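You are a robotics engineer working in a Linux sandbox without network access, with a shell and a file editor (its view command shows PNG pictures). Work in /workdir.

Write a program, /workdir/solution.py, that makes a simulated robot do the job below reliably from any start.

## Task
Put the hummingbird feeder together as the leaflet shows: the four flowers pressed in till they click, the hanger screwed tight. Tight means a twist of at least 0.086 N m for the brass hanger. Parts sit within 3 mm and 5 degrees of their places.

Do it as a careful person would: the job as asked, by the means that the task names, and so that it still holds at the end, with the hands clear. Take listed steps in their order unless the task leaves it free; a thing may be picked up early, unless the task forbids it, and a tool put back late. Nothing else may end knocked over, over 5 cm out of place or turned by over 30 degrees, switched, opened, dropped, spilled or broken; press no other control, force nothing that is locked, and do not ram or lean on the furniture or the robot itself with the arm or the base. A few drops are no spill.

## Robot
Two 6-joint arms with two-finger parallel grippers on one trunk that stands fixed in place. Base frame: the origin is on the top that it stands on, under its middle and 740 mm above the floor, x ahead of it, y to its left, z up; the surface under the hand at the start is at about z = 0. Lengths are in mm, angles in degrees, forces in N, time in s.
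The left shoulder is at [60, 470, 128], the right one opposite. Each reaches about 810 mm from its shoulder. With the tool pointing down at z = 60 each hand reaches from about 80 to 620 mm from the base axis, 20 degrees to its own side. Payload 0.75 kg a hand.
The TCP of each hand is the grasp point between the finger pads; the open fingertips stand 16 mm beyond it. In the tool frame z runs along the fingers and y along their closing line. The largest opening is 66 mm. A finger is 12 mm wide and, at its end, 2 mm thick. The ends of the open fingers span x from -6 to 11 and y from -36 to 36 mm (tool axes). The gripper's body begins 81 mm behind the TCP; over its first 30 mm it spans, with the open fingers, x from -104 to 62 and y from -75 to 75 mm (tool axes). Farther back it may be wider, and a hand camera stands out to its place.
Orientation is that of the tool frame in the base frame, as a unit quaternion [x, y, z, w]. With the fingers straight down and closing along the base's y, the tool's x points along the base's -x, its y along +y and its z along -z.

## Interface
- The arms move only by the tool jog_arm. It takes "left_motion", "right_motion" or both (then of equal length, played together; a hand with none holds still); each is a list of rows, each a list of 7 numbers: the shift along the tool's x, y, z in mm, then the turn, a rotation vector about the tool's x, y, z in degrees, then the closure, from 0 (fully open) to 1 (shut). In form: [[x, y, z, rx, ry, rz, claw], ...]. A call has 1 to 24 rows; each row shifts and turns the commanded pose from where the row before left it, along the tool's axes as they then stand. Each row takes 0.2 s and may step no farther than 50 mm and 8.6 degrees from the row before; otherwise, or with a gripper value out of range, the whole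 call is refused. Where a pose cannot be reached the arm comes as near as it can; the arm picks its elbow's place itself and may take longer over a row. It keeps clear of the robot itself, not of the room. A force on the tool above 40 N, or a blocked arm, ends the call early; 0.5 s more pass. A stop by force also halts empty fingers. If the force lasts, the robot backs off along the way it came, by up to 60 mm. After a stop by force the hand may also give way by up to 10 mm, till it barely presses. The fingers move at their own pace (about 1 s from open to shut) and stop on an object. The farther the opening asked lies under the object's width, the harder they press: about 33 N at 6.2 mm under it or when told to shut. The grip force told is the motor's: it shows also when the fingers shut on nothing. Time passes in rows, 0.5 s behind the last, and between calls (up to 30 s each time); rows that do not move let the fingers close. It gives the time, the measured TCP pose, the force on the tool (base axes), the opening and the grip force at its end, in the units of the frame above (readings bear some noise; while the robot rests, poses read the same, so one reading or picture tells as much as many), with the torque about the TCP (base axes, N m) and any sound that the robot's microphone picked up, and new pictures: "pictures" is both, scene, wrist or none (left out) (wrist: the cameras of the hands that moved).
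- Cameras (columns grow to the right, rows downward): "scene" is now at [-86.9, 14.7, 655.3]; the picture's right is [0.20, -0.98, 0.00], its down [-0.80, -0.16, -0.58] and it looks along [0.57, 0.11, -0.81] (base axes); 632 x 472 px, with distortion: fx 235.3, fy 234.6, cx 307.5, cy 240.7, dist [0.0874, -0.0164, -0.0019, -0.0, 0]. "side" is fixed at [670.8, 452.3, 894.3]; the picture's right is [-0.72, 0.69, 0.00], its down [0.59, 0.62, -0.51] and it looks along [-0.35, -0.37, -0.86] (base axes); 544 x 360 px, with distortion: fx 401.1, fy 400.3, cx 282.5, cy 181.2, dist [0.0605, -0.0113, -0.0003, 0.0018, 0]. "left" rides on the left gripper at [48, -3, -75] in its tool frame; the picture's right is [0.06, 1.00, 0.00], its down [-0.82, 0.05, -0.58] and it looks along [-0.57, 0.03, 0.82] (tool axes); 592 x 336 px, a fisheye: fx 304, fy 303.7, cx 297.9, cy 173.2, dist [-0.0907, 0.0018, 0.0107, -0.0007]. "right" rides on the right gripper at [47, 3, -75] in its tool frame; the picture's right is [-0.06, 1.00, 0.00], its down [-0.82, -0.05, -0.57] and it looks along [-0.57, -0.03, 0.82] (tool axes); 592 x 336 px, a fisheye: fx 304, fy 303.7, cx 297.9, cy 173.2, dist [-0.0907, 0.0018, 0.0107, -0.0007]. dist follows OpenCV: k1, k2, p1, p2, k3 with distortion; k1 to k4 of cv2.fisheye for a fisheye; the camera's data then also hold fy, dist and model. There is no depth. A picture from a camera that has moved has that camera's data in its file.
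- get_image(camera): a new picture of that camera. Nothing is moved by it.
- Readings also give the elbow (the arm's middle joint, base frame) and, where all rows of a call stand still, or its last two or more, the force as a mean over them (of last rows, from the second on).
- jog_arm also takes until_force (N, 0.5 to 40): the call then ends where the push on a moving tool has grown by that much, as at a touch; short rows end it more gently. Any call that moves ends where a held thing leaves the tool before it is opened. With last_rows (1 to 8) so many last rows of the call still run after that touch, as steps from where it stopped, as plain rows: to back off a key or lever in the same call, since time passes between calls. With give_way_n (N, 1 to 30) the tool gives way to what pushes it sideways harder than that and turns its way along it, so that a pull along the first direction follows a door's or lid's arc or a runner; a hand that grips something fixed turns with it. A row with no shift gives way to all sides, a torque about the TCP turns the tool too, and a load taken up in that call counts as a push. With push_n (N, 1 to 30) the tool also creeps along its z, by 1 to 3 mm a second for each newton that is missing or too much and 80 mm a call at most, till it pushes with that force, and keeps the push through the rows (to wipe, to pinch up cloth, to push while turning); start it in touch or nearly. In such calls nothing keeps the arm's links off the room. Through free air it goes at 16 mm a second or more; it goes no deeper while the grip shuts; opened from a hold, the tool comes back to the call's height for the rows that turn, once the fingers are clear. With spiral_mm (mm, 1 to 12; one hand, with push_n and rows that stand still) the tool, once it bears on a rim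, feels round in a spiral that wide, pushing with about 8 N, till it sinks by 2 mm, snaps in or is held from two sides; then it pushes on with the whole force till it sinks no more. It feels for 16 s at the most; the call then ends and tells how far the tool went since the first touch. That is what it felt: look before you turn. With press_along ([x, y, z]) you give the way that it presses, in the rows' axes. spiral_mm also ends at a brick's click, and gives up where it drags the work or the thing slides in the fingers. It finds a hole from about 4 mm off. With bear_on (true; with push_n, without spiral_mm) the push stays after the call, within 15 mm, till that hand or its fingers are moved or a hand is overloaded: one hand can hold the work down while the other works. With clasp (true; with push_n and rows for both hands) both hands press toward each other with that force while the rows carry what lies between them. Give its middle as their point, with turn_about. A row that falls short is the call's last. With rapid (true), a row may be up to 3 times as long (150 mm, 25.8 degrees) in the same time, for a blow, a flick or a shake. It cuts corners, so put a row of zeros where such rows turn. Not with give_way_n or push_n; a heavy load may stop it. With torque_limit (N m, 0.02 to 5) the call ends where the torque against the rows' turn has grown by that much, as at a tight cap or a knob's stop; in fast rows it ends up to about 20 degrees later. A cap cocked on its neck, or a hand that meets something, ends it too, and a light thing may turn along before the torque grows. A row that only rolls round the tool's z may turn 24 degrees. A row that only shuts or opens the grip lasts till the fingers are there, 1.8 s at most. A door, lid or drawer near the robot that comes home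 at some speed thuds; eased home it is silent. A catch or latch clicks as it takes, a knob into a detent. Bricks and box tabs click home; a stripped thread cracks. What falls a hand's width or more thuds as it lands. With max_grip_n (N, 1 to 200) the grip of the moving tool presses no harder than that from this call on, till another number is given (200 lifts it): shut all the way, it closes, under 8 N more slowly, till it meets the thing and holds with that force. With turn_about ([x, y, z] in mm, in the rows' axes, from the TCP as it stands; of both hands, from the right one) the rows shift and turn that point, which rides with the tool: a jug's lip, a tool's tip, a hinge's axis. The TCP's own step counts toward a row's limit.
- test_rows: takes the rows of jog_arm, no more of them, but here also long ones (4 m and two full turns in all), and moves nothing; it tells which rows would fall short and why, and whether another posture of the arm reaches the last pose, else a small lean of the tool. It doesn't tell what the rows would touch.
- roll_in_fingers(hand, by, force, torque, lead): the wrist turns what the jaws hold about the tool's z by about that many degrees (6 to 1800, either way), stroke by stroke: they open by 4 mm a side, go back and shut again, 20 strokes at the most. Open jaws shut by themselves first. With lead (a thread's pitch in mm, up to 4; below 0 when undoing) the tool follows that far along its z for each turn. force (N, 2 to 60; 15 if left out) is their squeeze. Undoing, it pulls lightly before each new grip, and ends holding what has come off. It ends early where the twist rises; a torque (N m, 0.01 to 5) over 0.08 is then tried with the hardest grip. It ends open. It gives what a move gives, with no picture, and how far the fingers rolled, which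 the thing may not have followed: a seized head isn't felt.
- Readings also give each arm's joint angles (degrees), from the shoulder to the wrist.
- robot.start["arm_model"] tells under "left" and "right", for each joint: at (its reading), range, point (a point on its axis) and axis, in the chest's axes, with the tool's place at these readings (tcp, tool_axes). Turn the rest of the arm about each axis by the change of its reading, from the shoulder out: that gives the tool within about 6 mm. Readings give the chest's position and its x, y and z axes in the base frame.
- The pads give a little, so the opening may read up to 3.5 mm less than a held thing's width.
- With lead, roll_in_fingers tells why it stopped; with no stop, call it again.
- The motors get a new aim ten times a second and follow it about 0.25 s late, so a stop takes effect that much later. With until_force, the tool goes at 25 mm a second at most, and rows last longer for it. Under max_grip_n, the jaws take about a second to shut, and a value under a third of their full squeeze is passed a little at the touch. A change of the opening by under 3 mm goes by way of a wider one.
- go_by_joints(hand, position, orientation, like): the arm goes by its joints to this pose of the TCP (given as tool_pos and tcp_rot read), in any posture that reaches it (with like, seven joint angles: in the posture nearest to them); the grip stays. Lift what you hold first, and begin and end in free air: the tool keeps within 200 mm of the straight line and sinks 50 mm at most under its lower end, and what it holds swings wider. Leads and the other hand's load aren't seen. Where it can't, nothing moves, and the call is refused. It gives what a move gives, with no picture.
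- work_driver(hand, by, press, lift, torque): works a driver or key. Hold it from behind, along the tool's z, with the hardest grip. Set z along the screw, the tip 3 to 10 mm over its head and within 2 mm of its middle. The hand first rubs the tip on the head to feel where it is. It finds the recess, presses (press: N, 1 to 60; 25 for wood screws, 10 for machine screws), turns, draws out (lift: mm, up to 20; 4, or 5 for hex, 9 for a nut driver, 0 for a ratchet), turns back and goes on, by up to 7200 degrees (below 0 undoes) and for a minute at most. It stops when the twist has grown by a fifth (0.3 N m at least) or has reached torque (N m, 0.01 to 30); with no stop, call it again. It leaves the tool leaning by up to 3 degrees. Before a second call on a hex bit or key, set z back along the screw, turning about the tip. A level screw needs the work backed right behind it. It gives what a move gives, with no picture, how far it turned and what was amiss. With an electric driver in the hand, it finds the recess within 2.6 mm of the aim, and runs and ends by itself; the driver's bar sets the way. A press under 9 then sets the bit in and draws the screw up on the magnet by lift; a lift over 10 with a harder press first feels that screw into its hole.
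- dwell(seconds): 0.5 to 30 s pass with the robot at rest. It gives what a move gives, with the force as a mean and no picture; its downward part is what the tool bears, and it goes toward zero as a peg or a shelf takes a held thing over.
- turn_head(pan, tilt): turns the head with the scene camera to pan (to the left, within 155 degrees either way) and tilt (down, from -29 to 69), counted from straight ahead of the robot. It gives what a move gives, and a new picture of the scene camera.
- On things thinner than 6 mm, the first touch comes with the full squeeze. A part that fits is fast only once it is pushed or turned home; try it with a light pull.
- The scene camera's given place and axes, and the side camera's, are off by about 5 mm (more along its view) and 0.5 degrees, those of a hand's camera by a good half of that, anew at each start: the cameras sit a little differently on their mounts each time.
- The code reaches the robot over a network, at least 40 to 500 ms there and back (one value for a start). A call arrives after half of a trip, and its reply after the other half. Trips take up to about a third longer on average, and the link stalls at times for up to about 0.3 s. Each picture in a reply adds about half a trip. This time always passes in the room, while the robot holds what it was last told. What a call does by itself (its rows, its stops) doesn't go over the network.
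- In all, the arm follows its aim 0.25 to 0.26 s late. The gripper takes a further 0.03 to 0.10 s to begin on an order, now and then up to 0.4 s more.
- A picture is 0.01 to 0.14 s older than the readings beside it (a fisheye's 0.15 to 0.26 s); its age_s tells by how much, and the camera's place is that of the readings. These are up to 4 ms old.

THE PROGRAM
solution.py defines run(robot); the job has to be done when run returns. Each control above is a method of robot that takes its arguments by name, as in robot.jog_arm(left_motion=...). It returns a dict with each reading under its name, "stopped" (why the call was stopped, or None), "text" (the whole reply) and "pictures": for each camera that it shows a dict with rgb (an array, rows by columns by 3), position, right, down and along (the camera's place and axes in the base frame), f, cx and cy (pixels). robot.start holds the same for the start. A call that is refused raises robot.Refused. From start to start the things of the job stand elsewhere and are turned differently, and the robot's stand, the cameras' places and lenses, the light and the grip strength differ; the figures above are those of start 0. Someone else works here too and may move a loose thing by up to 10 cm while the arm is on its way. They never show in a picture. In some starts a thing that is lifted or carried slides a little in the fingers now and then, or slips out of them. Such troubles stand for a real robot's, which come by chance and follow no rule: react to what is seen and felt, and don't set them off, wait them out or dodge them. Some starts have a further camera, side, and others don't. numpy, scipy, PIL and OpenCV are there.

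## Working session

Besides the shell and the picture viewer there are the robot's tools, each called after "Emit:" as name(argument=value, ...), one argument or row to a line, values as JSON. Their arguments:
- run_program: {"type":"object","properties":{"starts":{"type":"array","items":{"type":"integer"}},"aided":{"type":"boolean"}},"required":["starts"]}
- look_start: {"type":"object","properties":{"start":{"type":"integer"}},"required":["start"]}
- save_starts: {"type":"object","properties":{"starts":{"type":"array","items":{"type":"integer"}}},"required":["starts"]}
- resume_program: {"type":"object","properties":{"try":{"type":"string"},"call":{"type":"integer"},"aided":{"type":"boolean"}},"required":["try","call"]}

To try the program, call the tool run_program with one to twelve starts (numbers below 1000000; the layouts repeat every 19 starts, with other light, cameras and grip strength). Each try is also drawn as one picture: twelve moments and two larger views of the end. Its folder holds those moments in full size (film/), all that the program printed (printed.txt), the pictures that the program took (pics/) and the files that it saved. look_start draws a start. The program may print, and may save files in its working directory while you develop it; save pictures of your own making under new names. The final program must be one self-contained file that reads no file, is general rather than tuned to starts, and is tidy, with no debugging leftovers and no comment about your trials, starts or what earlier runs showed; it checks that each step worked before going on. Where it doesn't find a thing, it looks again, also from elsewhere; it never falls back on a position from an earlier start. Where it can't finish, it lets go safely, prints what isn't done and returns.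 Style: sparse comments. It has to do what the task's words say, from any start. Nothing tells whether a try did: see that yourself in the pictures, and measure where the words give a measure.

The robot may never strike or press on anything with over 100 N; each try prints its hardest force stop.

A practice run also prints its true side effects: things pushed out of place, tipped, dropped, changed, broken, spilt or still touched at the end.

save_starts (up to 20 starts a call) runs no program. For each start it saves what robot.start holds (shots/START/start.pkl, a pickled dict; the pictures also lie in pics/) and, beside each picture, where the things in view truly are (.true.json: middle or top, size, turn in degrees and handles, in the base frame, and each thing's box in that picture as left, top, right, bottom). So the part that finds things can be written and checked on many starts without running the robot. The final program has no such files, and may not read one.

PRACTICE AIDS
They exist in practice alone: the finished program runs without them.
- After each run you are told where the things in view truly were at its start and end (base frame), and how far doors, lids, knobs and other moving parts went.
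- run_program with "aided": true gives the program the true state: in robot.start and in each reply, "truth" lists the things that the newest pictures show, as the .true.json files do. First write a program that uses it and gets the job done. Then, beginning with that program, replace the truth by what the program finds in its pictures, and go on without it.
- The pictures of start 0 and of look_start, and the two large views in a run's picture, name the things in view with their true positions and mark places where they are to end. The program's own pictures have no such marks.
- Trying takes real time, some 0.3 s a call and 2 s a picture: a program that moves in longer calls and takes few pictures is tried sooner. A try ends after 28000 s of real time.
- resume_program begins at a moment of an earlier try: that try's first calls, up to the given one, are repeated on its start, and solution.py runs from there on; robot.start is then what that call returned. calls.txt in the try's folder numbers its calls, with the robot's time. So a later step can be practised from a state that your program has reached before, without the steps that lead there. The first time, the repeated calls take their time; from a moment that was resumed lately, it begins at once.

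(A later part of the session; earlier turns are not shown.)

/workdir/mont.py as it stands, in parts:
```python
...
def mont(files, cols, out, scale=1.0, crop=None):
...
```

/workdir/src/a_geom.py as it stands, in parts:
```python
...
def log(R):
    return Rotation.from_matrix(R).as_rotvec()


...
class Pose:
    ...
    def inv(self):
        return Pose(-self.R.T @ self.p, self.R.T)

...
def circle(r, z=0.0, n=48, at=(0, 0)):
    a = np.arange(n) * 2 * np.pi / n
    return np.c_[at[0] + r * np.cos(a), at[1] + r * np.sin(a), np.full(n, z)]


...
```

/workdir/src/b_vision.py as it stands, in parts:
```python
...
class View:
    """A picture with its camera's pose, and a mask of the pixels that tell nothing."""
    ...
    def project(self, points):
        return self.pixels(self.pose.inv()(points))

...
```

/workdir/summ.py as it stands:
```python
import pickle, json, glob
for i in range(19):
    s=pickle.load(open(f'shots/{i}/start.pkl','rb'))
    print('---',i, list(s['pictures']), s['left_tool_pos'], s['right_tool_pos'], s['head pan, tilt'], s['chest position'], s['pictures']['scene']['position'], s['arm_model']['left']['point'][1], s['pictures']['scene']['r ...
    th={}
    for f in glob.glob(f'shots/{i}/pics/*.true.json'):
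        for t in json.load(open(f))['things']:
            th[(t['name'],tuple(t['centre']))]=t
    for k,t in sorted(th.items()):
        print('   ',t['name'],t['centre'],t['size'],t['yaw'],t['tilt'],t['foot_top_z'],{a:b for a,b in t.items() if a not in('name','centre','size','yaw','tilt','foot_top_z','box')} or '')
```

```bash
cd /workdir; cat shp.py exp/logger.py exp/e4.py; cat mont.py; python3 summ.py
```

```text
exec(open('src/a_geom.py').read()); exec(open('src/b_vision.py').read())
import pickle, json, glob
np.set_printoptions(precision=2,suppress=True,linewidth=200)
def flower(P):
    pet=Pose([P['pr'],0,P['pz']],turn(EY,-P['pt']))(np.vstack([circle(1,0,32)*[P['pa'],P['pb'],0]+[0,0,z] for z in (-P['th'],P['th'])]))
    return Shape('yellow',[lathe((P['tip'],0),(P['sr'],P['sz']),(P['sr'],P['bz']),n=24),lathe((P['br'],P['bz']),(P['br2'],P['bt']),n=32)]+[pet@turn(UP,72*k).T for k in range(5)],rims=[(0,0,P['ez'],P['er'],-1,0)])
PF=dict(pr=8,pz=21,pt=22,pa=6.2,pb=6.2,th=.5,tip=3,sr=4,sz=3,bz=9,br=9.5,br2=9.5,bt=19,ez=21,er=2.6)
def hanger(P):
    ring=circle(P['R'],0,61)[:,[0,2,1]]+[0,0,P['rz']]
    return Shape('yellow',[lathe((P['br'],0),(P['br'],P['bz']),(P['sr'],P['cz']),n=32)],[(ring,P['r']),(rod([0,0,P['cz']],[0,0,P['rz']-P['R']],16),P['sr'])])
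PH=dict(R=15.5,r=2.5,rz=65,br=9.5,bz=22,cz=26,sr=2.4)
def cover(P):
    return Shape('red',[lathe((P['R0'],0),(P['R'],P['z1']),(P['R2'],P['z']),n=120),lathe((P['br'],P['z']),(P['br'],P['H']))],rims=[(0,0,P['H'],P['hr'],-1,0)]+[(*(P['pr']*level(90*k))[:2],P['z'],P['pd'],-1,P['th']) for k in range(4)])
PC=dict(R0=76.5,R=76.5,z1=8,R2=75.5,z=10,br=17,H=28,hr=3.5,pr=50,pd=5,th=2.5)
def cup(P):
    return Shape('green',[lathe((P['R0'],0),(P['R'],P['H']))],rims=[(0,0,P['H'],P['Ri'],-1,0),(0,0,P['sz'],P['so'],1,0),(0,0,P['sz'],P['si'],-1,0)])
PU=dict(R0=22,R=24,H=22,Ri=21.3,sz=22,so=7.5,si=3.5)
def basin(P):
    return Shape('red',[],[(circle(P['R'],P['z'],200),P['r'])]+[(rod([P['s0'],0,P['z']],[P['R']-3,0,P['z']],6)@turn(UP,60*k).T,P['sr']) for k in range(6)])
PB=dict(R=92.3,r=2.7,z=12,s0=78,sr=2.4)
def dark_mask(v):
    m=((v.rgb.max(2)<.42*v.light)&(v.rgb.max(2)-v.rgb.min(2)<.16*v.light)).astype(np.uint8)
    m=cv2.morphologyEx(m,cv2.MORPH_OPEN,np.ones((3,3)))
    n,l=cv2.connectedComponents(m); keep=np.unique(l[-3]); keep=keep[keep>0]
    return cv2.dilate(np.isin(l,keep).astype(np.uint8)*255,np.ones((5,5)))
def draw(v,shape,pose,size=300,hidden=None,box=None):
    X,D,off=find_edges(v,shape,pose,2,3,v.hidden if hidden is None else hidden)
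    uv=v.project(pose(shape.points)); lo=np.maximum(uv.min(0)-12,0); hi=np.minimum(uv.max(0)+12,v.rgb.shape[1::-1]); c=(lo+hi)/2; w=max(20,(hi-lo).max())
    if box: c,w=np.array(box[:2]),box[2]
    s=size/w; M=np.array([[s,0,size/2-s*c[0]],[0,s,size/2-s*c[1]]])
    im=cv2.warpAffine(v.rgb[...,::-1].astype(np.uint8),M,(size,size),flags=cv2.INTER_CUBIC)
    for p,o in zip(v.project(pose(X)),off):
        cv2.circle(im,tuple(np.int32((M@np.r_[p,1])*16)),14,(0,255,0) if abs(o)<1 else (255,0,255),-1,cv2.LINE_AA,4)
    return im
def calib(make,P,items,free,iters=5,**kw):
    from scipy.spatial import cKDTree
    P=dict(P); P0=dict(P)
    for it in range(iters):
        S=make(P); Sd=[make({**P,k:P[k]+.05}) for k in free]
        A=np.zeros((len(free),)*2); b=np.zeros(len(free)); st=[]
        for x in items:
            v=x['v']; F=fit(v,S,x['pose'],reach=4,**kw); x['pose']=F.pose; x['fit']=F
            if not F.good(.5): continue
            st.append((F.share,F.spread))
            X,D,off=find_edges(v,S,F.pose,3,2,v.hidden); ok=np.isfinite(off); X,D,off=X[ok],D[ok],off[ok]
            e=(F.pose.inv()*v.pose).p; f=v.f[0]; ray=unit(X-e)
            def dist(Sx):
                Y,N=Sx.edges(e,.7/f); _,k=cKDTree(np.c_[unit(Y-e)*f,N*3]).query(np.c_[ray*f,D*3])
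                return -(N[k]*ray).sum(1)*f if 0 else ((unit(Y[k]-e)-ray)*N[k]).sum(1)*f
            d0=dist(S); Js=np.clip(np.array([(dist(s)-d0)/.05 for s in Sd]).T,-6,6)
            Jp=np.c_[D,np.cross(X-S.middle,D)]*(f/norm(X-e))[:,None]
            w=1/(1+(off/.8)**2)**2
            pr=np.diag([1e-3]*3+[.25/np.radians(kw.get('tilt',6))**2]*2+[1])
            H=Jp.T@(Jp*w[:,None])+pr; C=Js.T@(Jp*w[:,None])
            A+=Js.T@(Js*w[:,None])-C@np.linalg.solve(H,C.T); b+=Js.T@(w*off)-C@np.linalg.solve(H,Jp.T@(w*off))
        d=np.linalg.solve(A+np.eye(len(free))*1.0,b)
        for k,x in zip(free,np.clip(d,-1.5,1.5)): P[k]=round(P[k]+x,2)
        print(it,len(st),np.mean(st,0),{k:float(P[k]) for k in free})
    print('sigma',dict(zip(free,np.sqrt(np.diag(np.linalg.inv(A+1e-3*np.eye(len(free))))).round(2).tolist())))
    return P
def items_of(runs,name,shape,period=None):
    out=[]
    for run in runs:
        D=pickle.load(open(run+'/log.pkl','rb'))
        for i,p in enumerate(D['pics']):
            v=View(p['pic']); v.hidden=dark_mask(v)
            for t in D['start']['truth']:
                if name not in t['name'] or t['tilt']: continue
                g=Pose([*t['centre'][:2],t['foot_top_z'][0]],turn(UP,t['yaw']))
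                uv=v.project(g(shape.middle)); d=norm(g.p-v.pose.p)
                if not(100<uv[0]<490 and 15<uv[1]<320 and v.shows(uv[None])[0]) or d>(330 if 'basin' in name or 'cover' in name else 190): continue
                out.append(dict(v=v,true=g,pose=g,p=p,run=run,i=i,D=D))
    return out


import pickle


class Logged:
    def __init__(s, robot):
        s.robot, s.start, s.Refused, s.log, s.pics, s.tag, s.arms, s.last = robot, robot.start, robot.Refused, [], [], '', {}, robot.start

    def __getattr__(s, name):
        def call(**k):
            r = getattr(s.robot, name)(**k)
            if 'clock' in r:
                s.last = {a: b for a, b in r.items() if a != 'pictures'}
                s.log.append(dict(call=name, args=k, tag=s.tag, r=s.last, aim={h: a.aim.copy() for h, a in s.arms.items()}, play={h: a.play.copy() for h, a in s.arms.items()}))
            for h, p in (r.get('pictures') or {}).items():
                s.pics.append(dict(h=h, tag=s.tag, pic=p, truth=r.get('truth'), r=s.last, n=len(s.log), play={h: a.play.copy() for h, a in s.arms.items()}))
            return r
        return call

    def save(s):
        pickle.dump(dict(log=s.log, pics=s.pics, start=s.start), open('log.pkl', 'wb'))


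def run(robot):
    robot = Logged(robot)
    A = robot.arms = {h: Arm(robot, h) for h in ('left', 'right')}
    T = {}
    for t in robot.start['truth']:
        T.setdefault(t['name'], []).append(t)
    def to(a, p, R):
        a.go(a.chain.joints(Pose(p, R)))
    def view(a, c, dy, lean, dist, tag, side=0):
        az = heading(c - a.chain.shoulder)
        R = turn(level(az), side) @ hand_turn(az + dy, lean)
        p = c - R @ unit([-0.42, 0, 0.89]) * dist - R @ np.array([48, 0, -75.])
        q = a.chain.joints(Pose(p, R))
        if q[2] < np.radians(25) or q[4] < np.radians(12) or q[2] > np.radians(145):
            return
        robot.tag = tag
        if not a.go(q, wait=1, pictures='wrist'):
            print(tag, a.reply['text'])
    try:
        to(A['right'], [280, -330, 250], hand_turn(30))
        for h, names in (('left', (('feeder basin', 30, 210), ('feeder cover', 14, 175), ('ant guard cup', 11, 140))), ('right', (('feeder basin', 30, 210), ('brass hanger', 60, 150)))):
            a = A[h]
            for n, z, d in names:
                c = np.r_[T[n][0]['centre'][:2], z]; az = heading(c - a.chain.shoulder)
                robot.tag = ''
                to(a, [*(c - 30 * level(az))[:2], 170], hand_turn(az))
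                for dy, lean, side in ((0, 0, 0), (50, 0, 0), (110, -10, 0), (30, 20, 0), (0, 35, 0), (-40, 25, 0), (-60, 0, 0), (-120, -10, 0), (0, 0, 20), (0, 10, -20), (0, -20, 0)):
                    view(a, c, dy, lean, d, n, side)
                robot.tag = ''
                to(a, [*(c - 30 * level(az))[:2], 170], hand_turn(az))
            if h == 'right':
                for t in T['feeder flower']:
                    c = np.array(t['centre']); az = heading(c - a.chain.shoulder)
                    to(a, [*(c - 30 * level(az))[:2], 150], hand_turn(az))
                    for dy, lean in ((0, 0), (60, 25)):
                        view(a, c + [0, 0, 8], dy, lean, 130, 'flower')
                    to(a, [*(c - 30 * level(az))[:2], 150], hand_turn(az))
            robot.tag = ''
            to(a, [280, 330 * (1 if h == 'left' else -1), 250], hand_turn(0))
            for cl in (0.3, 0.6, 0.85, 1, 0):
                robot.tag = 'claw'; a.claw = cl; a.send([], 3, pictures='wrist')
        a = A['left']; rng = np.random.default_rng(1)
        for i in range(30):
            robot.tag = 'wrist' if i < 20 else 'all'
            d = np.radians(rng.uniform(-.5, .5, 6)) * ([0, 0, 0, 1, 1, 0] if i < 20 else 1)
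            q = a.q + d
            a.go(q)
            print(robot.tag, np.degrees(d).round(2), np.degrees(a.q - q).round(2), (a.read.p - a.chain.pose(q).p).round(1))
    finally:
        robot.save()
import sys, cv2, numpy as np
def mont(files, cols, out, scale=1.0, crop=None):
    ims=[]
    for f in files:
        im=cv2.imread(f) if isinstance(f,str) else f
        if crop: im=im[crop[1]:crop[3],crop[0]:crop[2]]
        im=cv2.resize(im,None,fx=scale,fy=scale,interpolation=cv2.INTER_CUBIC if scale>1 else cv2.INTER_AREA)
        if isinstance(f,str): cv2.putText(im,'/'.join(f.split('/')[-3:]).replace('pics/',''),(3,12),0,0.4,(0,255,255),1)
        ims.append(im)
    h=max(i.shape[0] for i in ims); w=max(i.shape[1] for i in ims)
    rows=(len(ims)+cols-1)//cols
    M=np.zeros((rows*h,cols*w,3),np.uint8)
    for k,i in enumerate(ims):
        M[k//cols*h:k//cols*h+i.shape[0],k%cols*w:k%cols*w+i.shape[1]]=i
    cv2.imwrite(out,M)
if __name__=='__main__':
    mont(sys.argv[4:],int(sys.argv[2]),sys.argv[1],float(sys.argv[3]))
--- 0 ['scene', 'right', 'left', 'side'] [329.9, 124.4, 225.8] [274.9, -85.5, 281.0] [11.4, 54.6] [0.1, -0.1, 128.1] [-86.9  14.7 655.3] [60.0, 470.0, 0.0] (472, 632, 3) (336, 592, 3)
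    ant guard cup [230.0, 251.0, 11.0] [48.0, 48.0, 22.0] 48.0 0 [0.0, 22.0] 
    brass hanger [263.0, -154.0, 42.0] [36.0, 19.0, 83.0] -116.0 0 [0.0, 83.0] 
    drying board [370.0, -280.0, 14.0] [210.0, 130.0, 28.0] -90.0 0 [0.0, 28.0] 
    feeder basin [440.0, 10.0, 39.0] [190.0, 187.0, 78.0] 91.0 0 [0.0, 78.0] 
    feeder cover [533.0, 336.0, 14.0] [153.0, 153.0, 28.0] -132.0 0 [0.0, 28.0] 
    feeder flower [238.0, -267.0, 12.0] [28.0, 28.0, 24.0] 150.0 0 [0.0, 24.0] 
    feeder flower [270.0, 10.0, 12.0] [28.0, 28.0, 24.0] -39.0 0 [0.0, 24.0] 
    feeder flower [479.0, -129.0, 12.0] [28.0, 28.0, 24.0] 141.0 0 [0.0, 24.0] 
    feeder flower [495.0, -237.0, 12.0] [28.0, 28.0, 24.0] -26.0 0 [0.0, 24.0] 
    feeder leaflet [651.0, -5.0, 133.0] [420.0, 193.0, 265.0] -90.0 0 [0.0, 265.0] 
--- 1 ['scene', 'right', 'left', 'side'] [338.6, 100.4, 225.7] [318.1, -151.5, 226.8] [21.4, 56.8] [-0.0, 0.0, 128.0] [-92.9  26.4 652.4] [60.0, 470.0, 0.0] (472, 632, 3) (336, 592, 3)
    ant guard cup [132.0, 141.0, 11.0] [48.0, 48.0, 22.0] 136.0 0 [0.0, 22.0] 
    brass hanger [245.0, -99.0, 42.0] [36.0, 19.0, 83.0] -54.0 0 [0.0, 83.0] 
    drying board [370.0, -180.0, 14.0] [210.0, 130.0, 28.0] -90.0 0 [0.0, 28.0] 
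    feeder basin [351.0, 80.0, 39.0] [190.0, 187.0, 78.0] -38.0 0 [0.0, 78.0] 
    feeder cover [306.0, 442.0, 14.0] [153.0, 153.0, 28.0] -125.0 0 [0.0, 28.0] 
    feeder flower [241.0, -183.0, 12.0] [28.0, 28.0, 24.0] -17.0 0 [0.0, 24.0] 
    feeder flower [479.0, -273.0, 12.0] [28.0, 28.0, 24.0] 165.0 0 [0.0, 24.0] 
    feeder flower [499.0, -217.0, 12.0] [28.0, 28.0, 24.0] 159.0 0 [0.0, 24.0] 
    feeder flower [534.0, -28.0, 12.0] [28.0, 28.0, 24.0] -167.0 0 [0.0, 24.0] 
    feeder leaflet [641.0, 309.0, 133.0] [420.0, 193.0, 265.0] -86.0 0 [0.0, 265.0] 
--- 2 ['scene', 'right', 'left', 'side'] [331.2, 121.6, 248.4] [320.2, -146.9, 226.7] [12.5, 57.4] [-0.0, 0.1, 127.8] [-90.2  15.5 651.7] [60.0, 470.0, 0.0] (472, 632, 3) (336, 592, 3)
    ant guard cup [376.0, 285.0, 11.0] [48.0, 48.0, 22.0] -107.0 0 [0.0, 22.0] 
    brass hanger [400.0, -278.0, 58.0] [36.0, 19.0, 83.0] 50.0 0 [16.0, 99.0] 
    drying board [370.0, -180.0, 14.0] [210.0, 130.0, 28.0] -90.0 0 [0.0, 28.0] 
    feeder basin [402.0, 85.0, 39.0] [190.0, 187.0, 78.0] -21.0 0 [0.0, 78.0] 
    feeder cover [413.0, 483.0, 14.0] [153.0, 153.0, 28.0] 17.0 0 [0.0, 28.0] 
    feeder flower [211.0, -93.0, 12.0] [28.0, 28.0, 24.0] 151.0 0 [0.0, 24.0] 
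    feeder flower [248.0, -258.0, 12.0] [28.0, 28.0, 24.0] -168.0 180 [0.0, 24.0] 
    feeder flower [253.0, -342.0, 12.0] [28.0, 28.0, 24.0] 149.0 0 [0.0, 24.0] 
    feeder flower [496.0, -118.0, 12.0] [28.0, 28.0, 24.0] 142.0 0 [0.0, 24.0] 
    feeder leaflet [675.0, 286.0, 133.0] [420.0, 193.0, 265.0] -93.0 0 [0.0, 265.0] 
--- 3 ['scene', 'right', 'left', 'side'] [321.8, 146.1, 227.0] [331.3, -117.4, 226.0] [13.4, 53.5] [-0.3, -0.1, 127.9] [-86.4  17.6 656.6] [60.0, 470.0, 0.0] (472, 632, 3) (336, 592, 3)
    ant guard cup [229.0, 131.0, 11.0] [48.0, 48.0, 22.0] -50.0 0 [0.0, 22.0] 
    brass hanger [492.0, -130.0, 58.0] [36.0, 19.0, 83.0] -130.0 0 [16.0, 99.0] 
    drying board [429.0, -213.0, 14.0] [210.0, 130.0, 28.0] -112.0 0 [0.0, 28.0] 
    feeder basin [412.0, 108.0, 39.0] [190.0, 187.0, 78.0] 106.0 0 [0.0, 78.0] 
    feeder cover [366.0, 336.0, 14.0] [153.0, 153.0, 28.0] -11.0 0 [0.0, 28.0] 
    feeder flower [176.0, -215.0, 12.0] [28.0, 28.0, 24.0] -58.0 0 [0.0, 24.0] 
    feeder flower [196.0, 10.0, 12.0] [28.0, 28.0, 24.0] 7.0 0 [0.0, 24.0] 
    feeder flower [249.0, 30.0, 12.0] [28.0, 28.0, 24.0] -80.0 0 [0.0, 24.0] 
    feeder flower [481.0, -51.0, 12.0] [28.0, 28.0, 24.0] 12.0 0 [0.0, 24.0] 
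    feeder leaflet [679.0, 279.0, 133.0] [420.0, 193.0, 265.0] -86.0 0 [0.0, 265.0] 
--- 4 ['scene', 'right', 'left', 'side'] [328.9, 130.2, 274.5] [309.4, -170.4, 227.0] [-0.5, 56.8] [-0.1, 0.1, 128.0] [-8.790e+01 -6.000e-01  6.524e+02] [60.0, 470.0, 0.0] (472, 632, 3) (336, 592, 3)
    ant guard cup [195.0, 213.0, 11.0] [48.0, 48.0, 22.0] -179.0 0 [0.0, 22.0] 
    brass hanger [321.0, -431.0, 7.0] [36.0, 19.0, 83.0] -8.0 96 [-7.0, 21.0] 
    drying board [351.0, -271.0, 14.0] [210.0, 130.0, 28.0] -89.0 0 [0.0, 28.0] 
    feeder basin [379.0, 40.0, 39.0] [190.0, 187.0, 78.0] -40.0 0 [0.0, 78.0] 
    feeder cover [366.0, 303.0, 14.0] [153.0, 153.0, 28.0] -106.0 0 [0.0, 28.0] 
    feeder flower [174.0, -216.0, 12.0] [28.0, 28.0, 24.0] -8.0 0 [0.0, 24.0] 
    feeder flower [200.0, -162.0, 12.0] [28.0, 28.0, 24.0] 3.0 0 [0.0, 24.0] 
    feeder flower [458.0, -152.0, 12.0] [28.0, 28.0, 24.0] 34.0 0 [0.0, 24.0] 
    feeder flower [488.0, -372.0, 12.0] [28.0, 28.0, 24.0] -152.0 0 [0.0, 24.0] 
    feeder leaflet [709.0, 126.0, 133.0] [420.0, 193.0, 265.0] -89.0 0 [0.0, 265.0] 
--- 5 ['scene', 'right', 'left', 'side'] [330.0, 124.1, 225.9] [321.0, -147.3, 274.7] [10.6, 49.0] [-0.0, -0.1, 127.8] [-81.   14.8 662.9] [60.0, 470.0, 0.0] (472, 632, 3) (336, 592, 3)
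    ant guard cup [256.0, 344.0, 11.0] [48.0, 48.0, 22.0] 160.0 0 [0.0, 22.0] 
    brass hanger [382.0, -141.0, 58.0] [36.0, 19.0, 83.0] 88.0 0 [16.0, 99.0] 
    drying board [352.0, -197.0, 14.0] [210.0, 130.0, 28.0] -95.0 0 [0.0, 28.0] 
    feeder basin [372.0, 87.0, 39.0] [190.0, 187.0, 78.0] 138.0 0 [0.0, 78.0] 
    feeder cover [456.0, 388.0, 14.0] [153.0, 153.0, 28.0] -61.0 0 [0.0, 28.0] 
    feeder flower [238.0, -177.0, 12.0] [28.0, 28.0, 24.0] 126.0 180 [0.0, 24.0] 
    feeder flower [460.0, -356.0, 12.0] [28.0, 28.0, 24.0] -163.0 0 [0.0, 24.0] 
    feeder flower [499.0, -267.0, 12.0] [28.0, 28.0, 24.0] -137.0 0 [0.0, 24.0] 
    feeder flower [503.0, -161.0, 12.0] [28.0, 28.0, 24.0] 90.0 0 [0.0, 24.0] 
    feeder leaflet [692.0, 228.0, 133.0] [420.0, 193.0, 265.0] -94.0 0 [0.0, 265.0] 
--- 6 ['scene', 'right', 'left', 'side'] [348.7, 50.8, 225.1] [363.9, -333.4, 286.8] [2.6, 53.7] [0.0, -0.1, 128.0] [-84.6   3.5 656.4] [60.0, 470.0, 0.0] (472, 632, 3) (336, 592, 3)
    ant guard cup [154.0, 179.0, 11.0] [48.0, 48.0, 22.0] 168.0 0 [0.0, 22.0] 
    brass hanger [209.0, -300.0, 42.0] [36.0, 19.0, 83.0] 160.0 0 [0.0, 83.0] 
    drying board [320.0, -330.0, 14.0] [210.0, 130.0, 28.0] -90.0 0 [0.0, 28.0] 
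    feeder basin [402.0, -95.0, 39.0] [190.0, 187.0, 78.0] 88.0 0 [0.0, 78.0] 
    feeder cover [380.0, 143.0, 14.0] [153.0, 153.0, 28.0] 132.0 0 [0.0, 28.0] 
    feeder flower [211.0, -140.0, 12.0] [28.0, 28.0, 24.0] 142.0 0 [0.0, 24.0] 
    feeder flower [262.0, -198.0, 12.0] [28.0, 28.0, 24.0] -69.0 0 [0.0, 24.0] 
    feeder flower [428.0, -288.0, 12.0] [28.0, 28.0, 24.0] -46.0 0 [0.0, 24.0] 
    feeder flower [481.0, -364.0, 12.0] [28.0, 28.0, 24.0] -77.0 0 [0.0, 24.0] 
    feeder leaflet [618.0, -67.0, 133.0] [420.0, 193.0, 265.0] -92.0 0 [0.0, 265.0] 
--- 7 ['scene', 'right', 'left', 'side'] [314.7, 160.9, 226.9] [280.2, -63.5, 266.8] [20.5, 63.1] [0.1, -0.1, 128.2] [-99.6  22.5 644.8] [60.0, 470.0, 0.0] (472, 632, 3) (336, 592, 3)
    ant guard cup [143.0, 259.0, 11.0] [48.0, 48.0, 22.0] 160.0 0 [0.0, 22.0] 
    brass hanger [237.0, -204.0, 58.0] [36.0, 19.0, 83.0] 92.0 0 [16.0, 99.0] 
    drying board [283.0, -272.0, 14.0] [210.0, 130.0, 28.0] -90.0 0 [0.0, 28.0] 
    feeder basin [218.0, 49.0, 39.0] [190.0, 187.0, 78.0] -102.0 0 [0.0, 78.0] 
    feeder cover [316.0, 280.0, 14.0] [153.0, 153.0, 28.0] -101.0 0 [0.0, 28.0] 
    feeder flower [240.0, -124.0, 12.0] [28.0, 28.0, 24.0] 91.0 0 [0.0, 24.0] 
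    feeder flower [384.0, 0.0, 12.0] [28.0, 28.0, 24.0] 168.0 0 [0.0, 24.0] 
    feeder flower [409.0, -61.0, 12.0] [28.0, 28.0, 24.0] 84.0 0 [0.0, 24.0] 
    feeder flower [547.0, -119.0, 12.0] [28.0, 28.0, 24.0] 24.0 0 [0.0, 24.0] 
    feeder leaflet [584.0, 268.0, 133.0] [420.0, 193.0, 265.0] -86.0 0 [0.0, 265.0] 
--- 8 ['scene', 'right', 'left', 'side'] [319.9, 151.7, 278.1] [325.0, -135.9, 226.7] [7.3, 56.6] [0.0, 0.1, 128.0] [-86.7   9.4 650.4] [60.0, 470.0, 0.0] (472, 632, 3) (336, 592, 3)
    ant guard cup [204.0, 234.0, 11.0] [48.0, 48.0, 22.0] -2.0 0 [0.0, 22.0] 
    brass hanger [411.0, -219.0, 58.0] [36.0, 19.0, 83.0] 21.0 0 [16.0, 99.0] 
    drying board [370.0, -180.0, 14.0] [210.0, 130.0, 28.0] -90.0 0 [0.0, 28.0] 
    feeder basin [444.0, 166.0, 39.0] [190.0, 187.0, 78.0] -71.0 0 [0.0, 78.0] 
    feeder cover [345.0, 431.0, 14.0] [153.0, 153.0, 28.0] -59.0 0 [0.0, 28.0] 
    feeder flower [128.0, -64.0, 12.0] [28.0, 28.0, 24.0] -155.0 0 [0.0, 24.0] 
    feeder flower [373.0, -383.0, 12.0] [28.0, 28.0, 24.0] -146.0 0 [0.0, 24.0] 
    feeder flower [389.0, 11.0, 12.0] [28.0, 28.0, 24.0] 12.0 0 [0.0, 24.0] 
    feeder flower [530.0, -27.0, 12.0] [28.0, 28.0, 24.0] 88.0 0 [0.0, 24.0] 
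    feeder leaflet [704.0, 168.0, 133.0] [420.0, 193.0, 265.0] -85.0 0 [0.0, 265.0] 
--- 9 ['scene', 'right', 'left', 'side'] [339.6, 95.7, 225.3] [306.2, -175.9, 253.9] [11.7, 62.5] [0.0, 0.0, 127.9] [-96.   13.2 645.5] [60.0, 470.0, 0.0] (472, 632, 3) (336, 592, 3)
    ant guard cup [224.0, 36.0, 11.0] [48.0, 48.0, 22.0] 179.0 0 [0.0, 22.0] 
    brass hanger [490.0, -255.0, 42.0] [36.0, 19.0, 83.0] -160.0 0 [0.0, 83.0] 
    drying board [370.0, -280.0, 14.0] [210.0, 130.0, 28.0] -90.0 0 [0.0, 28.0] 
    feeder basin [391.0, 4.0, 39.0] [190.0, 187.0, 78.0] 167.0 0 [0.0, 78.0] 
    feeder cover [192.0, 300.0, 14.0] [153.0, 153.0, 28.0] 137.0 0 [0.0, 28.0] 
    feeder flower [150.0, -229.0, 12.0] [28.0, 28.0, 24.0] -36.0 0 [0.0, 24.0] 
    feeder flower [214.0, -115.0, 12.0] [28.0, 28.0, 24.0] -31.0 0 [0.0, 24.0] 
    feeder flower [362.0, -145.0, 12.0] [28.0, 28.0, 24.0] 90.0 0 [0.0, 24.0] 
    feeder flower [480.0, -183.0, 12.0] [28.0, 28.0, 24.0] 129.0 0 [0.0, 24.0] 
    feeder leaflet [702.0, 88.0, 133.0] [420.0, 193.0, 265.0] -88.0 0 [0.0, 265.0] 
--- 10 ['scene', 'right', 'left', 'side'] [310.2, 169.7, 272.5] [336.1, -101.3, 226.1] [12.0, 62.4] [-0.1, -0.1, 128.0] [-95.9  13.6 645.6] [60.0, 470.0, 0.0] (472, 632, 3) (336, 592, 3)
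    ant guard cup [107.0, 106.0, 11.0] [48.0, 48.0, 22.0] -176.0 0 [0.0, 22.0] 
    brass hanger [265.0, -272.0, 42.0] [36.0, 19.0, 83.0] 140.0 0 [0.0, 83.0] 
    drying board [370.0, -180.0, 14.0] [210.0, 130.0, 28.0] -90.0 0 [0.0, 28.0] 
    feeder basin [364.0, 141.0, 39.0] [190.0, 187.0, 78.0] 79.0 0 [0.0, 78.0] 
    feeder cover [356.0, 435.0, 14.0] [153.0, 153.0, 28.0] 165.0 0 [0.0, 28.0] 
    feeder flower [279.0, -37.0, 12.0] [28.0, 28.0, 24.0] -86.0 0 [0.0, 24.0] 
    feeder flower [291.0, -66.0, 11.0] [28.0, 28.0, 24.0] 11.0 75 [-9.0, 31.0] 
    feeder flower [466.0, -219.0, 12.0] [28.0, 28.0, 24.0] -164.0 0 [0.0, 24.0] 
    feeder flower [491.0, -27.0, 12.0] [28.0, 28.0, 24.0] 52.0 0 [0.0, 24.0] 
    feeder leaflet [679.0, 297.0, 133.0] [420.0, 193.0, 265.0] -88.0 0 [0.0, 265.0] 
--- 11 ['scene', 'right', 'left', 'side'] [306.0, 178.1, 282.5] [269.7, -100.1, 271.6] [5.9, 53.4] [-0.0, -0.0, 127.9] [-84.6   7.8 656.7] [60.0, 470.0, 0.0] (472, 632, 3) (336, 592, 3)
    ant guard cup [156.0, 196.0, 11.0] [48.0, 48.0, 22.0] 71.0 0 [0.0, 22.0] 
    brass hanger [485.0, -234.0, 58.0] [36.0, 19.0, 83.0] -126.0 0 [16.0, 99.0] 
    drying board [431.0, -217.0, 14.0] [210.0, 130.0, 28.0] -99.0 0 [0.0, 28.0] 
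    feeder basin [433.0, 145.0, 39.0] [190.0, 187.0, 78.0] 83.0 0 [0.0, 78.0] 
    feeder cover [390.0, 398.0, 14.0] [153.0, 153.0, 28.0] -159.0 0 [0.0, 28.0] 
    feeder flower [174.0, -168.0, 12.0] [28.0, 28.0, 24.0] -87.0 0 [0.0, 24.0] 
    feeder flower [265.0, -308.0, 12.0] [28.0, 28.0, 24.0] 59.0 0 [0.0, 24.0] 
    feeder flower [266.0, -10.0, 12.0] [28.0, 28.0, 24.0] -16.0 0 [0.0, 24.0] 
    feeder flower [353.0, -30.0, 12.0] [28.0, 28.0, 24.0] -146.0 0 [0.0, 24.0] 
    feeder leaflet [705.0, 127.0, 133.0] [420.0, 193.0, 265.0] -92.0 0 [0.0, 265.0] 
--- 12 ['scene', 'right', 'left', 'side'] [287.2, 208.4, 305.6] [349.1, -38.4, 225.2] [8.5, 65.0] [0.1, 0.0, 128.0] [-97.7   9.4 640.8] [60.0, 470.0, 0.0] (472, 632, 3) (336, 592, 3)
    ant guard cup [158.0, 284.0, 11.0] [48.0, 48.0, 22.0] -44.0 0 [0.0, 22.0] 
    brass hanger [189.0, -114.0, 58.0] [36.0, 19.0, 83.0] -100.0 0 [16.0, 99.0] 
    drying board [188.0, -184.0, 14.0] [210.0, 130.0, 28.0] -92.0 0 [0.0, 28.0] 
    feeder basin [188.0, 85.0, 39.0] [190.0, 187.0, 78.0] -94.0 0 [0.0, 78.0] 
    feeder cover [296.0, 356.0, 14.0] [153.0, 153.0, 28.0] 4.0 0 [0.0, 28.0] 
    feeder flower [137.0, -300.0, 12.0] [28.0, 28.0, 24.0] -11.0 0 [0.0, 24.0] 
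    feeder flower [305.0, -188.0, 12.0] [28.0, 28.0, 24.0] 166.0 0 [0.0, 24.0] 
    feeder flower [356.0, 9.0, 12.0] [28.0, 28.0, 24.0] 140.0 0 [0.0, 24.0] 
    feeder flower [423.0, -194.0, 12.0] [28.0, 28.0, 24.0] -106.0 0 [0.0, 24.0] 
    feeder leaflet [532.0, 138.0, 133.0] [420.0, 193.0, 265.0] -88.0 0 [0.0, 265.0] 
--- 13 ['scene', 'right', 'left', 'side'] [318.8, 152.2, 226.9] [318.0, -154.0, 254.7] [6.4, 55.2] [0.1, 0.1, 128.0] [-86.5   8.2 654.4] [60.0, 470.0, 0.0] (472, 632, 3) (336, 592, 3)
    ant guard cup [211.0, 311.0, 11.0] [48.0, 48.0, 22.0] 120.0 0 [0.0, 22.0] 
    brass hanger [408.0, -320.0, 42.0] [36.0, 19.0, 83.0] 164.0 0 [0.0, 83.0] 
    drying board [370.0, -180.0, 14.0] [210.0, 130.0, 28.0] -90.0 0 [0.0, 28.0] 
    feeder basin [313.0, 139.0, 39.0] [190.0, 187.0, 78.0] 23.0 0 [0.0, 78.0] 
    feeder cover [491.0, 415.0, 14.0] [153.0, 153.0, 28.0] -10.0 0 [0.0, 28.0] 
    feeder flower [251.0, -240.0, 12.0] [28.0, 28.0, 24.0] -22.0 0 [0.0, 24.0] 
    feeder flower [301.0, -316.0, 11.0] [28.0, 28.0, 24.0] 151.0 74 [-11.0, 33.0] 
    feeder flower [516.0, -50.0, 12.0] [28.0, 28.0, 24.0] -75.0 0 [0.0, 24.0] 
    feeder flower [537.0, 72.0, 12.0] [28.0, 28.0, 24.0] -102.0 0 [0.0, 24.0] 
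    feeder leaflet [712.0, 185.0, 133.0] [420.0, 193.0, 265.0] -90.0 0 [0.0, 265.0] 
--- 14 ['scene', 'right', 'left', 'side'] [296.3, 194.4, 288.8] [282.2, -54.3, 258.4] [16.5, 61.6] [-0.2, -0.1, 127.9] [-96.3  18.9 646.6] [60.0, 470.0, 0.0] (472, 632, 3) (336, 592, 3)
    ant guard cup [106.0, 206.0, 11.0] [48.0, 48.0, 22.0] 146.0 0 [0.0, 22.0] 
    brass hanger [277.0, -41.0, 42.0] [36.0, 19.0, 83.0] 111.0 0 [0.0, 83.0] 
    drying board [370.0, -180.0, 14.0] [210.0, 130.0, 28.0] -90.0 0 [0.0, 28.0] 
    feeder basin [391.0, 140.0, 39.0] [190.0, 187.0, 78.0] -47.0 0 [0.0, 78.0] 
    feeder cover [333.0, 458.0, 14.0] [153.0, 153.0, 28.0] 11.0 0 [0.0, 28.0] 
    feeder flower [480.0, -291.0, 12.0] [28.0, 28.0, 24.0] -19.0 0 [0.0, 24.0] 
    feeder flower [522.0, -113.0, 12.0] [28.0, 28.0, 24.0] 160.0 0 [0.0, 24.0] 
    feeder flower [536.0, -268.0, 12.0] [28.0, 28.0, 24.0] 14.0 0 [0.0, 24.0] 
    feeder flower [552.0, -35.0, 12.0] [28.0, 28.0, 24.0] -150.0 0 [0.0, 24.0] 
--- 15 ['scene', 'right', 'left', 'side'] [321.8, 145.9, 226.7] [323.3, -138.5, 226.4] [17.8, 55.8] [-0.0, -0.1, 128.0] [-90.2  22.4 653.7] [60.0, 470.0, 0.0] (472, 632, 3) (336, 592, 3)
    ant guard cup [160.0, 174.0, 11.0] [48.0, 48.0, 22.0] -150.0 0 [0.0, 22.0] 
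    brass hanger [235.0, -156.0, 42.0] [36.0, 19.0, 83.0] -8.0 0 [0.0, 83.0] 
    drying board [466.0, -121.0, 14.0] [210.0, 130.0, 28.0] -85.0 0 [0.0, 28.0] 
    feeder basin [422.0, 172.0, 39.0] [190.0, 187.0, 78.0] 172.0 0 [0.0, 78.0] 
    feeder cover [256.0, 422.0, 14.0] [153.0, 153.0, 28.0] 160.0 0 [0.0, 28.0] 
    feeder flower [211.0, -212.0, 12.0] [28.0, 28.0, 24.0] 140.0 0 [0.0, 24.0] 
    feeder flower [305.0, -54.0, 12.0] [28.0, 28.0, 24.0] 5.0 0 [0.0, 24.0] 
    feeder flower [442.0, -315.0, 12.0] [28.0, 28.0, 24.0] 79.0 0 [0.0, 24.0] 
    feeder flower [555.0, -47.0, 11.0] [28.0, 28.0, 24.0] 31.0 74 [-11.0, 33.0] 
    feeder leaflet [672.0, 231.0, 133.0] [420.0, 193.0, 265.0] -91.0 0 [0.0, 265.0] 
--- 16 ['scene', 'right', 'left', 'side'] [319.8, 149.1, 226.6] [326.0, -132.3, 226.1] [2.5, 57.1] [-0.1, 0.1, 127.9] [-87.3   3.2 650.5] [60.0, 470.0, 0.0] (472, 632, 3) (336, 592, 3)
    ant guard cup [195.0, 350.0, 11.0] [48.0, 48.0, 22.0] -38.0 0 [0.0, 22.0] 
    brass hanger [204.0, -259.0, 7.0] [36.0, 19.0, 83.0] 124.0 96 [-7.0, 21.0] 
    drying board [320.0, -230.0, 14.0] [210.0, 130.0, 28.0] -90.0 0 [0.0, 28.0] 
    feeder basin [270.0, 27.0, 39.0] [190.0, 187.0, 78.0] -166.0 0 [0.0, 78.0] 
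    feeder cover [366.0, 266.0, 14.0] [153.0, 153.0, 28.0] 25.0 0 [0.0, 28.0] 
    feeder flower [114.0, -92.0, 12.0] [28.0, 28.0, 24.0] -85.0 0 [0.0, 24.0] 
    feeder flower [383.0, -393.0, 12.0] [28.0, 28.0, 24.0] -28.0 0 [0.0, 24.0] 
    feeder flower [504.0, -111.0, 12.0] [28.0, 28.0, 24.0] -17.0 0 [0.0, 24.0] 
    feeder flower [521.0, -314.0, 12.0] [28.0, 28.0, 24.0] -24.0 0 [0.0, 24.0] 
    feeder leaflet [666.0, 159.0, 133.0] [420.0, 193.0, 265.0] -91.0 0 [0.0, 265.0] 
--- 17 ['scene', 'right', 'left', 'side'] [281.8, 215.2, 313.5] [339.9, -89.0, 225.6] [9.5, 59.6] [0.1, 0.2, 127.9] [-92.1  11.4 648.9] [60.0, 470.0, 0.0] (472, 632, 3) (336, 592, 3)
    ant guard cup [108.0, 98.0, 11.0] [48.0, 48.0, 22.0] -137.0 0 [0.0, 22.0] 
    brass hanger [222.0, -244.0, 42.0] [36.0, 19.0, 83.0] -62.0 0 [0.0, 83.0] 
    drying board [320.0, -230.0, 14.0] [210.0, 130.0, 28.0] -90.0 0 [0.0, 28.0] 
    feeder basin [362.0, 161.0, 39.0] [190.0, 187.0, 78.0] -167.0 0 [0.0, 78.0] 
    feeder cover [296.0, 410.0, 14.0] [153.0, 153.0, 28.0] -29.0 0 [0.0, 28.0] 
    feeder flower [129.0, -28.0, 12.0] [28.0, 28.0, 24.0] -161.0 0 [0.0, 24.0] 
    feeder flower [297.0, -4.0, 12.0] [28.0, 28.0, 24.0] 53.0 0 [0.0, 24.0] 
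    feeder flower [429.0, -167.0, 12.0] [28.0, 28.0, 24.0] 6.0 0 [0.0, 24.0] 
    feeder flower [487.0, -356.0, 12.0] [28.0, 28.0, 24.0] 152.0 0 [0.0, 24.0] 
    feeder leaflet [643.0, 196.0, 133.0] [420.0, 193.0, 265.0] -86.0 0 [0.0, 265.0] 
--- 18 ['scene', 'right', 'left', 'side'] [394.3, 468.9, 201.9] [251.4, -335.1, 352.5] [-7.0, 68.8] [-0.1, 0.2, 128.0] [-103.2   -6.9  638.9] [60.0, 470.0, 0.0] (472, 632, 3) (336, 592, 3)
    ant guard cup [34.0, 245.0, 11.0] [48.0, 48.0, 22.0] 120.0 0 [0.0, 22.0] 
    brass hanger [86.0, -261.0, 42.0] [36.0, 19.0, 83.0] -109.0 0 [0.0, 83.0] 
    canning jar [570.0, 800.0, 59.0] [78.0, 74.0, 118.0] -101.0 0 [0.0, 118.0] 
    drying board [220.0, -330.0, 14.0] [210.0, 130.0, 28.0] -90.0 0 [0.0, 28.0] 
    feeder basin [269.0, -67.0, 39.0] [190.0, 187.0, 78.0] 87.0 0 [0.0, 78.0] 
    feeder cover [311.0, 308.0, 14.0] [153.0, 153.0, 28.0] 20.0 0 [0.0, 28.0] 
    feeder flower [127.0, -329.0, 12.0] [28.0, 28.0, 24.0] 104.0 0 [0.0, 24.0] 
    feeder flower [290.0, -525.0, 12.0] [28.0, 28.0, 24.0] 124.0 0 [0.0, 24.0] 
    feeder flower [364.0, -371.0, 12.0] [28.0, 28.0, 24.0] -20.0 0 [0.0, 24.0] 
    feeder flower [420.0, -307.0, 12.0] [28.0, 28.0, 24.0] -126.0 0 [0.0, 24.0] 
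```

View /workdir/start0/pics/000_scene.png

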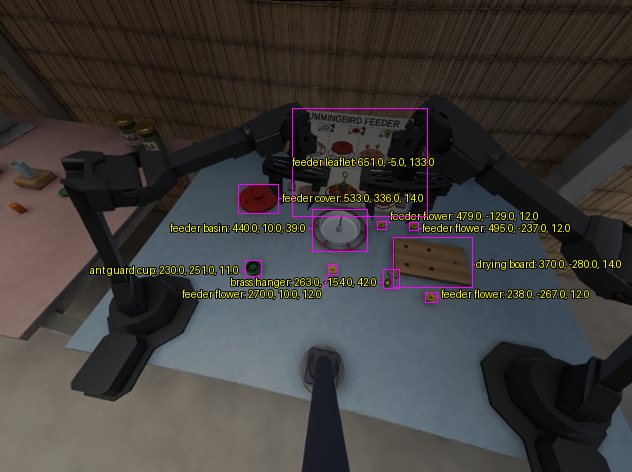

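View /workdir/start0/pics/000_side.png

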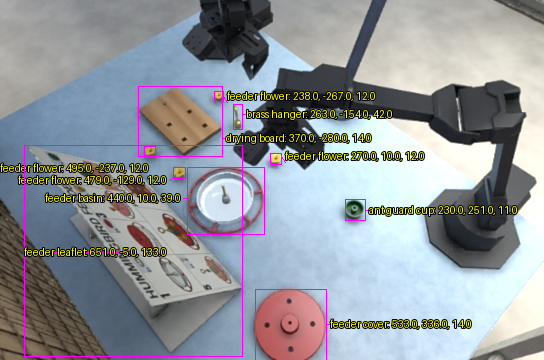

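```bash
cd /workdir; ls -la v runs/* | head -120; cat t1.py t2.py
```

```text
runs/002_start2:
total 1552
drwxr-xr-x  2 agent agent    4096 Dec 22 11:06 .
drwxr-xr-x 11 agent agent    4096 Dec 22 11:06 ..
-rw-r--r--  1 agent agent    1203 Jan  1  1970 calls.txt
-rw-r--r--  1 agent agent 1563387 Jan  1  1970 film.png
-rw-r--r--  1 agent agent    7579 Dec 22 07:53 printed.txt
-rw-r--r--  1 agent agent    3142 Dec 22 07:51 solution.py

runs/003_start2:
total 4948
drwxr-xr-x  2 agent agent    4096 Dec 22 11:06 .
drwxr-xr-x 11 agent agent    4096 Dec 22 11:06 ..
-rw-r--r--  1 agent agent    4483 Jan  1  1970 calls.txt
-rw-r--r--  1 agent agent 1503085 Jan  1  1970 film.png
-rw-r--r--  1 agent agent 3538701 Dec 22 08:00 log.pkl
-rw-r--r--  1 agent agent     891 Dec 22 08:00 printed.txt
-rw-r--r--  1 agent agent    2859 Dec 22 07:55 solution.py

runs/003_start5:
total 4976
drwxr-xr-x  2 agent agent    4096 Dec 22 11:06 .
drwxr-xr-x 11 agent agent    4096 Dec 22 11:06 ..
-rw-r--r--  1 agent agent    4467 Jan  1  1970 calls.txt
-rw-r--r--  1 agent agent 1526724 Jan  1  1970 film.png
-rw-r--r--  1 agent agent 3539031 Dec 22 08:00 log.pkl
-rw-r--r--  1 agent agent     890 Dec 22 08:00 printed.txt
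-rw-r--r--  1 agent agent    2859 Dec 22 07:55 solution.py

runs/005_start12:
total 34124
drwxr-xr-x  2 agent agent     4096 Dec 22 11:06 .
drwxr-xr-x 11 agent agent     4096 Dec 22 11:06 ..
-rw-r--r--  1 agent agent     2386 Jan  1  1970 calls.txt
-rw-r--r--  1 agent agent  1442714 Jan  1  1970 film.png
-rw-r--r--  1 agent agent 33477376 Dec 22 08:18 log.pkl
-rw-r--r--  1 agent agent        0 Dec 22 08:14 printed.txt
-rw-r--r--  1 agent agent     3695 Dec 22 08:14 solution.py

runs/005_start16:
total 34184
drwxr-xr-x  2 agent agent     4096 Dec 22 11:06 .
drwxr-xr-x 11 agent agent     4096 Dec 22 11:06 ..
-rw-r--r--  1 agent agent     2391 Jan  1  1970 calls.txt
-rw-r--r--  1 agent agent  1512960 Jan  1  1970 film.png
-rw-r--r--  1 agent agent 33471414 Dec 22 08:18 log.pkl
-rw-r--r--  1 agent agent        0 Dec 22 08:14 printed.txt
-rw-r--r--  1 agent agent     3695 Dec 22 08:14 solution.py

runs/006_start16:
total 39620
drwxr-xr-x  2 agent agent     4096 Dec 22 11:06 .
drwxr-xr-x 11 agent agent     4096 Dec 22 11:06 ..
-rw-r--r--  1 agent agent     2070 Jan  1  1970 calls.txt
-rw-r--r--  1 agent agent  1544972 Jan  1  1970 film.png
-rw-r--r--  1 agent agent 38987265 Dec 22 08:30 log.pkl
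-rw-r--r--  1 agent agent     2935 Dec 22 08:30 printed.txt
-rw-r--r--  1 agent agent    12504 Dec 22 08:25 solution.py

runs/006_start22:
total 39564
drwxr-xr-x  2 agent agent     4096 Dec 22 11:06 .
drwxr-xr-x 11 agent agent     4096 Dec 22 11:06 ..
-rw-r--r--  1 agent agent     2066 Jan  1  1970 calls.txt
-rw-r--r--  1 agent agent  1490117 Jan  1  1970 film.png
-rw-r--r--  1 agent agent 38986975 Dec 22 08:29 log.pkl
-rw-r--r--  1 agent agent     2926 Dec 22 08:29 printed.txt
-rw-r--r--  1 agent agent    12504 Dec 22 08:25 solution.py

runs/006_start26:
total 1508
drwxr-xr-x  2 agent agent    4096 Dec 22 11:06 .
drwxr-xr-x 11 agent agent    4096 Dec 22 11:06 ..
-rw-r--r--  1 agent agent    2171 Jan  1  1970 calls.txt
-rw-r--r--  1 agent agent 1508578 Jan  1  1970 film.png
-rw-r--r--  1 agent agent    2926 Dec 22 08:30 printed.txt
-rw-r--r--  1 agent agent   12504 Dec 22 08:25 solution.py

runs/006_start7:
total 1436
drwxr-xr-x  2 agent agent    4096 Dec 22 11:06 .
drwxr-xr-x 11 agent agent    4096 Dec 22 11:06 ..
-rw-r--r--  1 agent agent    2168 Jan  1  1970 calls.txt
-rw-r--r--  1 agent agent 1434571 Jan  1  1970 film.png
-rw-r--r--  1 agent agent    2938 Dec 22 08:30 printed.txt
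-rw-r--r--  1 agent agent   12504 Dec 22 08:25 solution.py

v:
total 3992
drwxr-xr-x 2 agent agent    4096 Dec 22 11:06 .
drwxr-xr-x 9 agent agent    4096 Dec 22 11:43 ..
-rw-r--r-- 1 agent agent 2662216 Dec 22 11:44 a.png
-rw-r--r-- 1 agent agent 1416838 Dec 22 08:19 b.png
exec(open('shp.py').read())
from mont import mont
import time
S=flower(PF)
it=items_of(['runs/005_start12','runs/005_start16'],'flower',S)
t=time.time()
for x in it:
    v=x['v']; n,l,st,c=cv2.connectedComponentsWithStats(v.mask('yellow')); uv=v.project(x['pose']([0,0,17]))
    k=1+np.argmin(norm(c[1:]-uv)+1e3*(st[1:,4]<200)); g=x['pose']; d=norm(g([0,0,17])-v.pose.p)
    g=g.shifted(v.pose.p+v.rays(c[k])*d-g([0,0,17]))
    Fs=[fit(v,S,g*Pose(R=turn(UP,a)),reach=6) for a in (0,24,48)]
    F=max(Fs,key=lambda F:F.share); x['pose']=F.pose
print(len(it),time.time()-t)
P=calib(flower,PF,it,['pr','pt','pb','th','bz','br','br2','ez','er','sr'],iters=7)
S=flower(P)
for x in it: print(x['i'],round(x['fit'].share,2),x['true'].error_to(x['pose'])*[1,1,1,57.3,57.3,57.3])
mont([draw(x['v'],S,x['pose']) for x in it[:18]],6,'v/a.png')
exec(open('shp.py').read())
from mont import mont
RUNS=['runs/006_start16','runs/006_start22','runs/005_start12']
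def init(it,S,colour,spins=(0,),z=None):
    for x in it:
        v=x['v']; best=None
        for dx,dy in itertools.product((-9,0,9),repeat=2):
            F=fit(v,S,x['pose'].shifted([dx,dy,3]),reach=16,tilt=5,spin=10)
            if best is None or F.count>best.count: best=F
        x['pose']=best.pose
ims=[];out={}
for name,make,P,free in (('cover',cover,PC,['R0','R2','z','z1','br','hr','pr','pd','th']),('cup',cup,PU,['R0','Ri','sz','so','si']),('basin',basin,PB,['r','sr']),('hanger',hanger,PH,['R','r','br','bz','cz','sr'])):
    it=items_of(RUNS,name,make(P)); it=[x for x in it if name in x['p']['tag']]
    init(it,make(P),None)
    print(name,len(it))
    P=calib(make,P,it,free,iters=6); out[name]=P
    S=make(P)
    print([round(float(x['fit'].share),2) for x in it])
    ims+=[draw(x['v'],S,x['pose'],380) for x in (it*2)[1:20:4]]
mont(ims,5,'v/a.png')
```

```bash
cd /workdir; cat > t3.py <<'E'
exec(open('shp.py').read())
from mont import mont
ims=[]
D=pickle.load(open('runs/006_start22/log.pkl','rb'))
for p in D['pics']:
    if p['tag']=='claw' and p['h']=='left':
        im=np.ascontiguousarray(p['pic']['rgb'][...,::-1]); im=np.uint8(255*(im/255.)**.6)
        v=View(p['pic']); T=Pose(p['r']['left_tool_pos'],Rotation.from_quat(p['r']['left_tcp_rot']).as_matrix())
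        w=p['r']['left_grip_width']; print(w,(T.inv()*v.pose).p,(T.inv()*v.pose).R.T.round(4).tolist())
        im=cv2.resize(im,None,fx=1.6,fy=1.6,interpolation=cv2.INTER_CUBIC)
        for s in (1,-1):
            for x in (-6,6):
                for z in (16,0,-20):
                    cv2.circle(im,tuple(np.int32((v.project(T([x,s*w/2,z]))+.5)*1.6)),2,(0,0,255) if z else (0,255,0),-1)
        ims.append(im)
mont([ims[i] for i in (4,1,2,3)],2,'v/a.png')
E
python3 t3.py
```

```text
46.0 [ 47.6   -1.65 -75.51] [[0.0605, 0.9982, 0.0003], [-0.8169, 0.0497, -0.5746], [-0.5735, 0.0346, 0.8185]]
26.0 [ 47.61  -1.51 -75.61] [[0.0589, 0.9983, 0.0001], [-0.8173, 0.0483, -0.5742], [-0.5732, 0.0337, 0.8187]]
9.9 [ 47.51  -1.48 -75.71] [[0.0584, 0.9983, 0.0002], [-0.8172, 0.0479, -0.5743], [-0.5733, 0.0334, 0.8186]]
0.1 [ 47.31  -1.53 -75.71] [[0.0576, 0.9983, 0.0], [-0.8173, 0.0471, -0.5743], [-0.5734, 0.033, 0.8186]]
65.7 [ 47.31  -1.68 -75.7 ] [[0.0577, 0.9983, -0.0017], [-0.8171, 0.0463, -0.5746], [-0.5736, 0.0345, 0.8184]]
```

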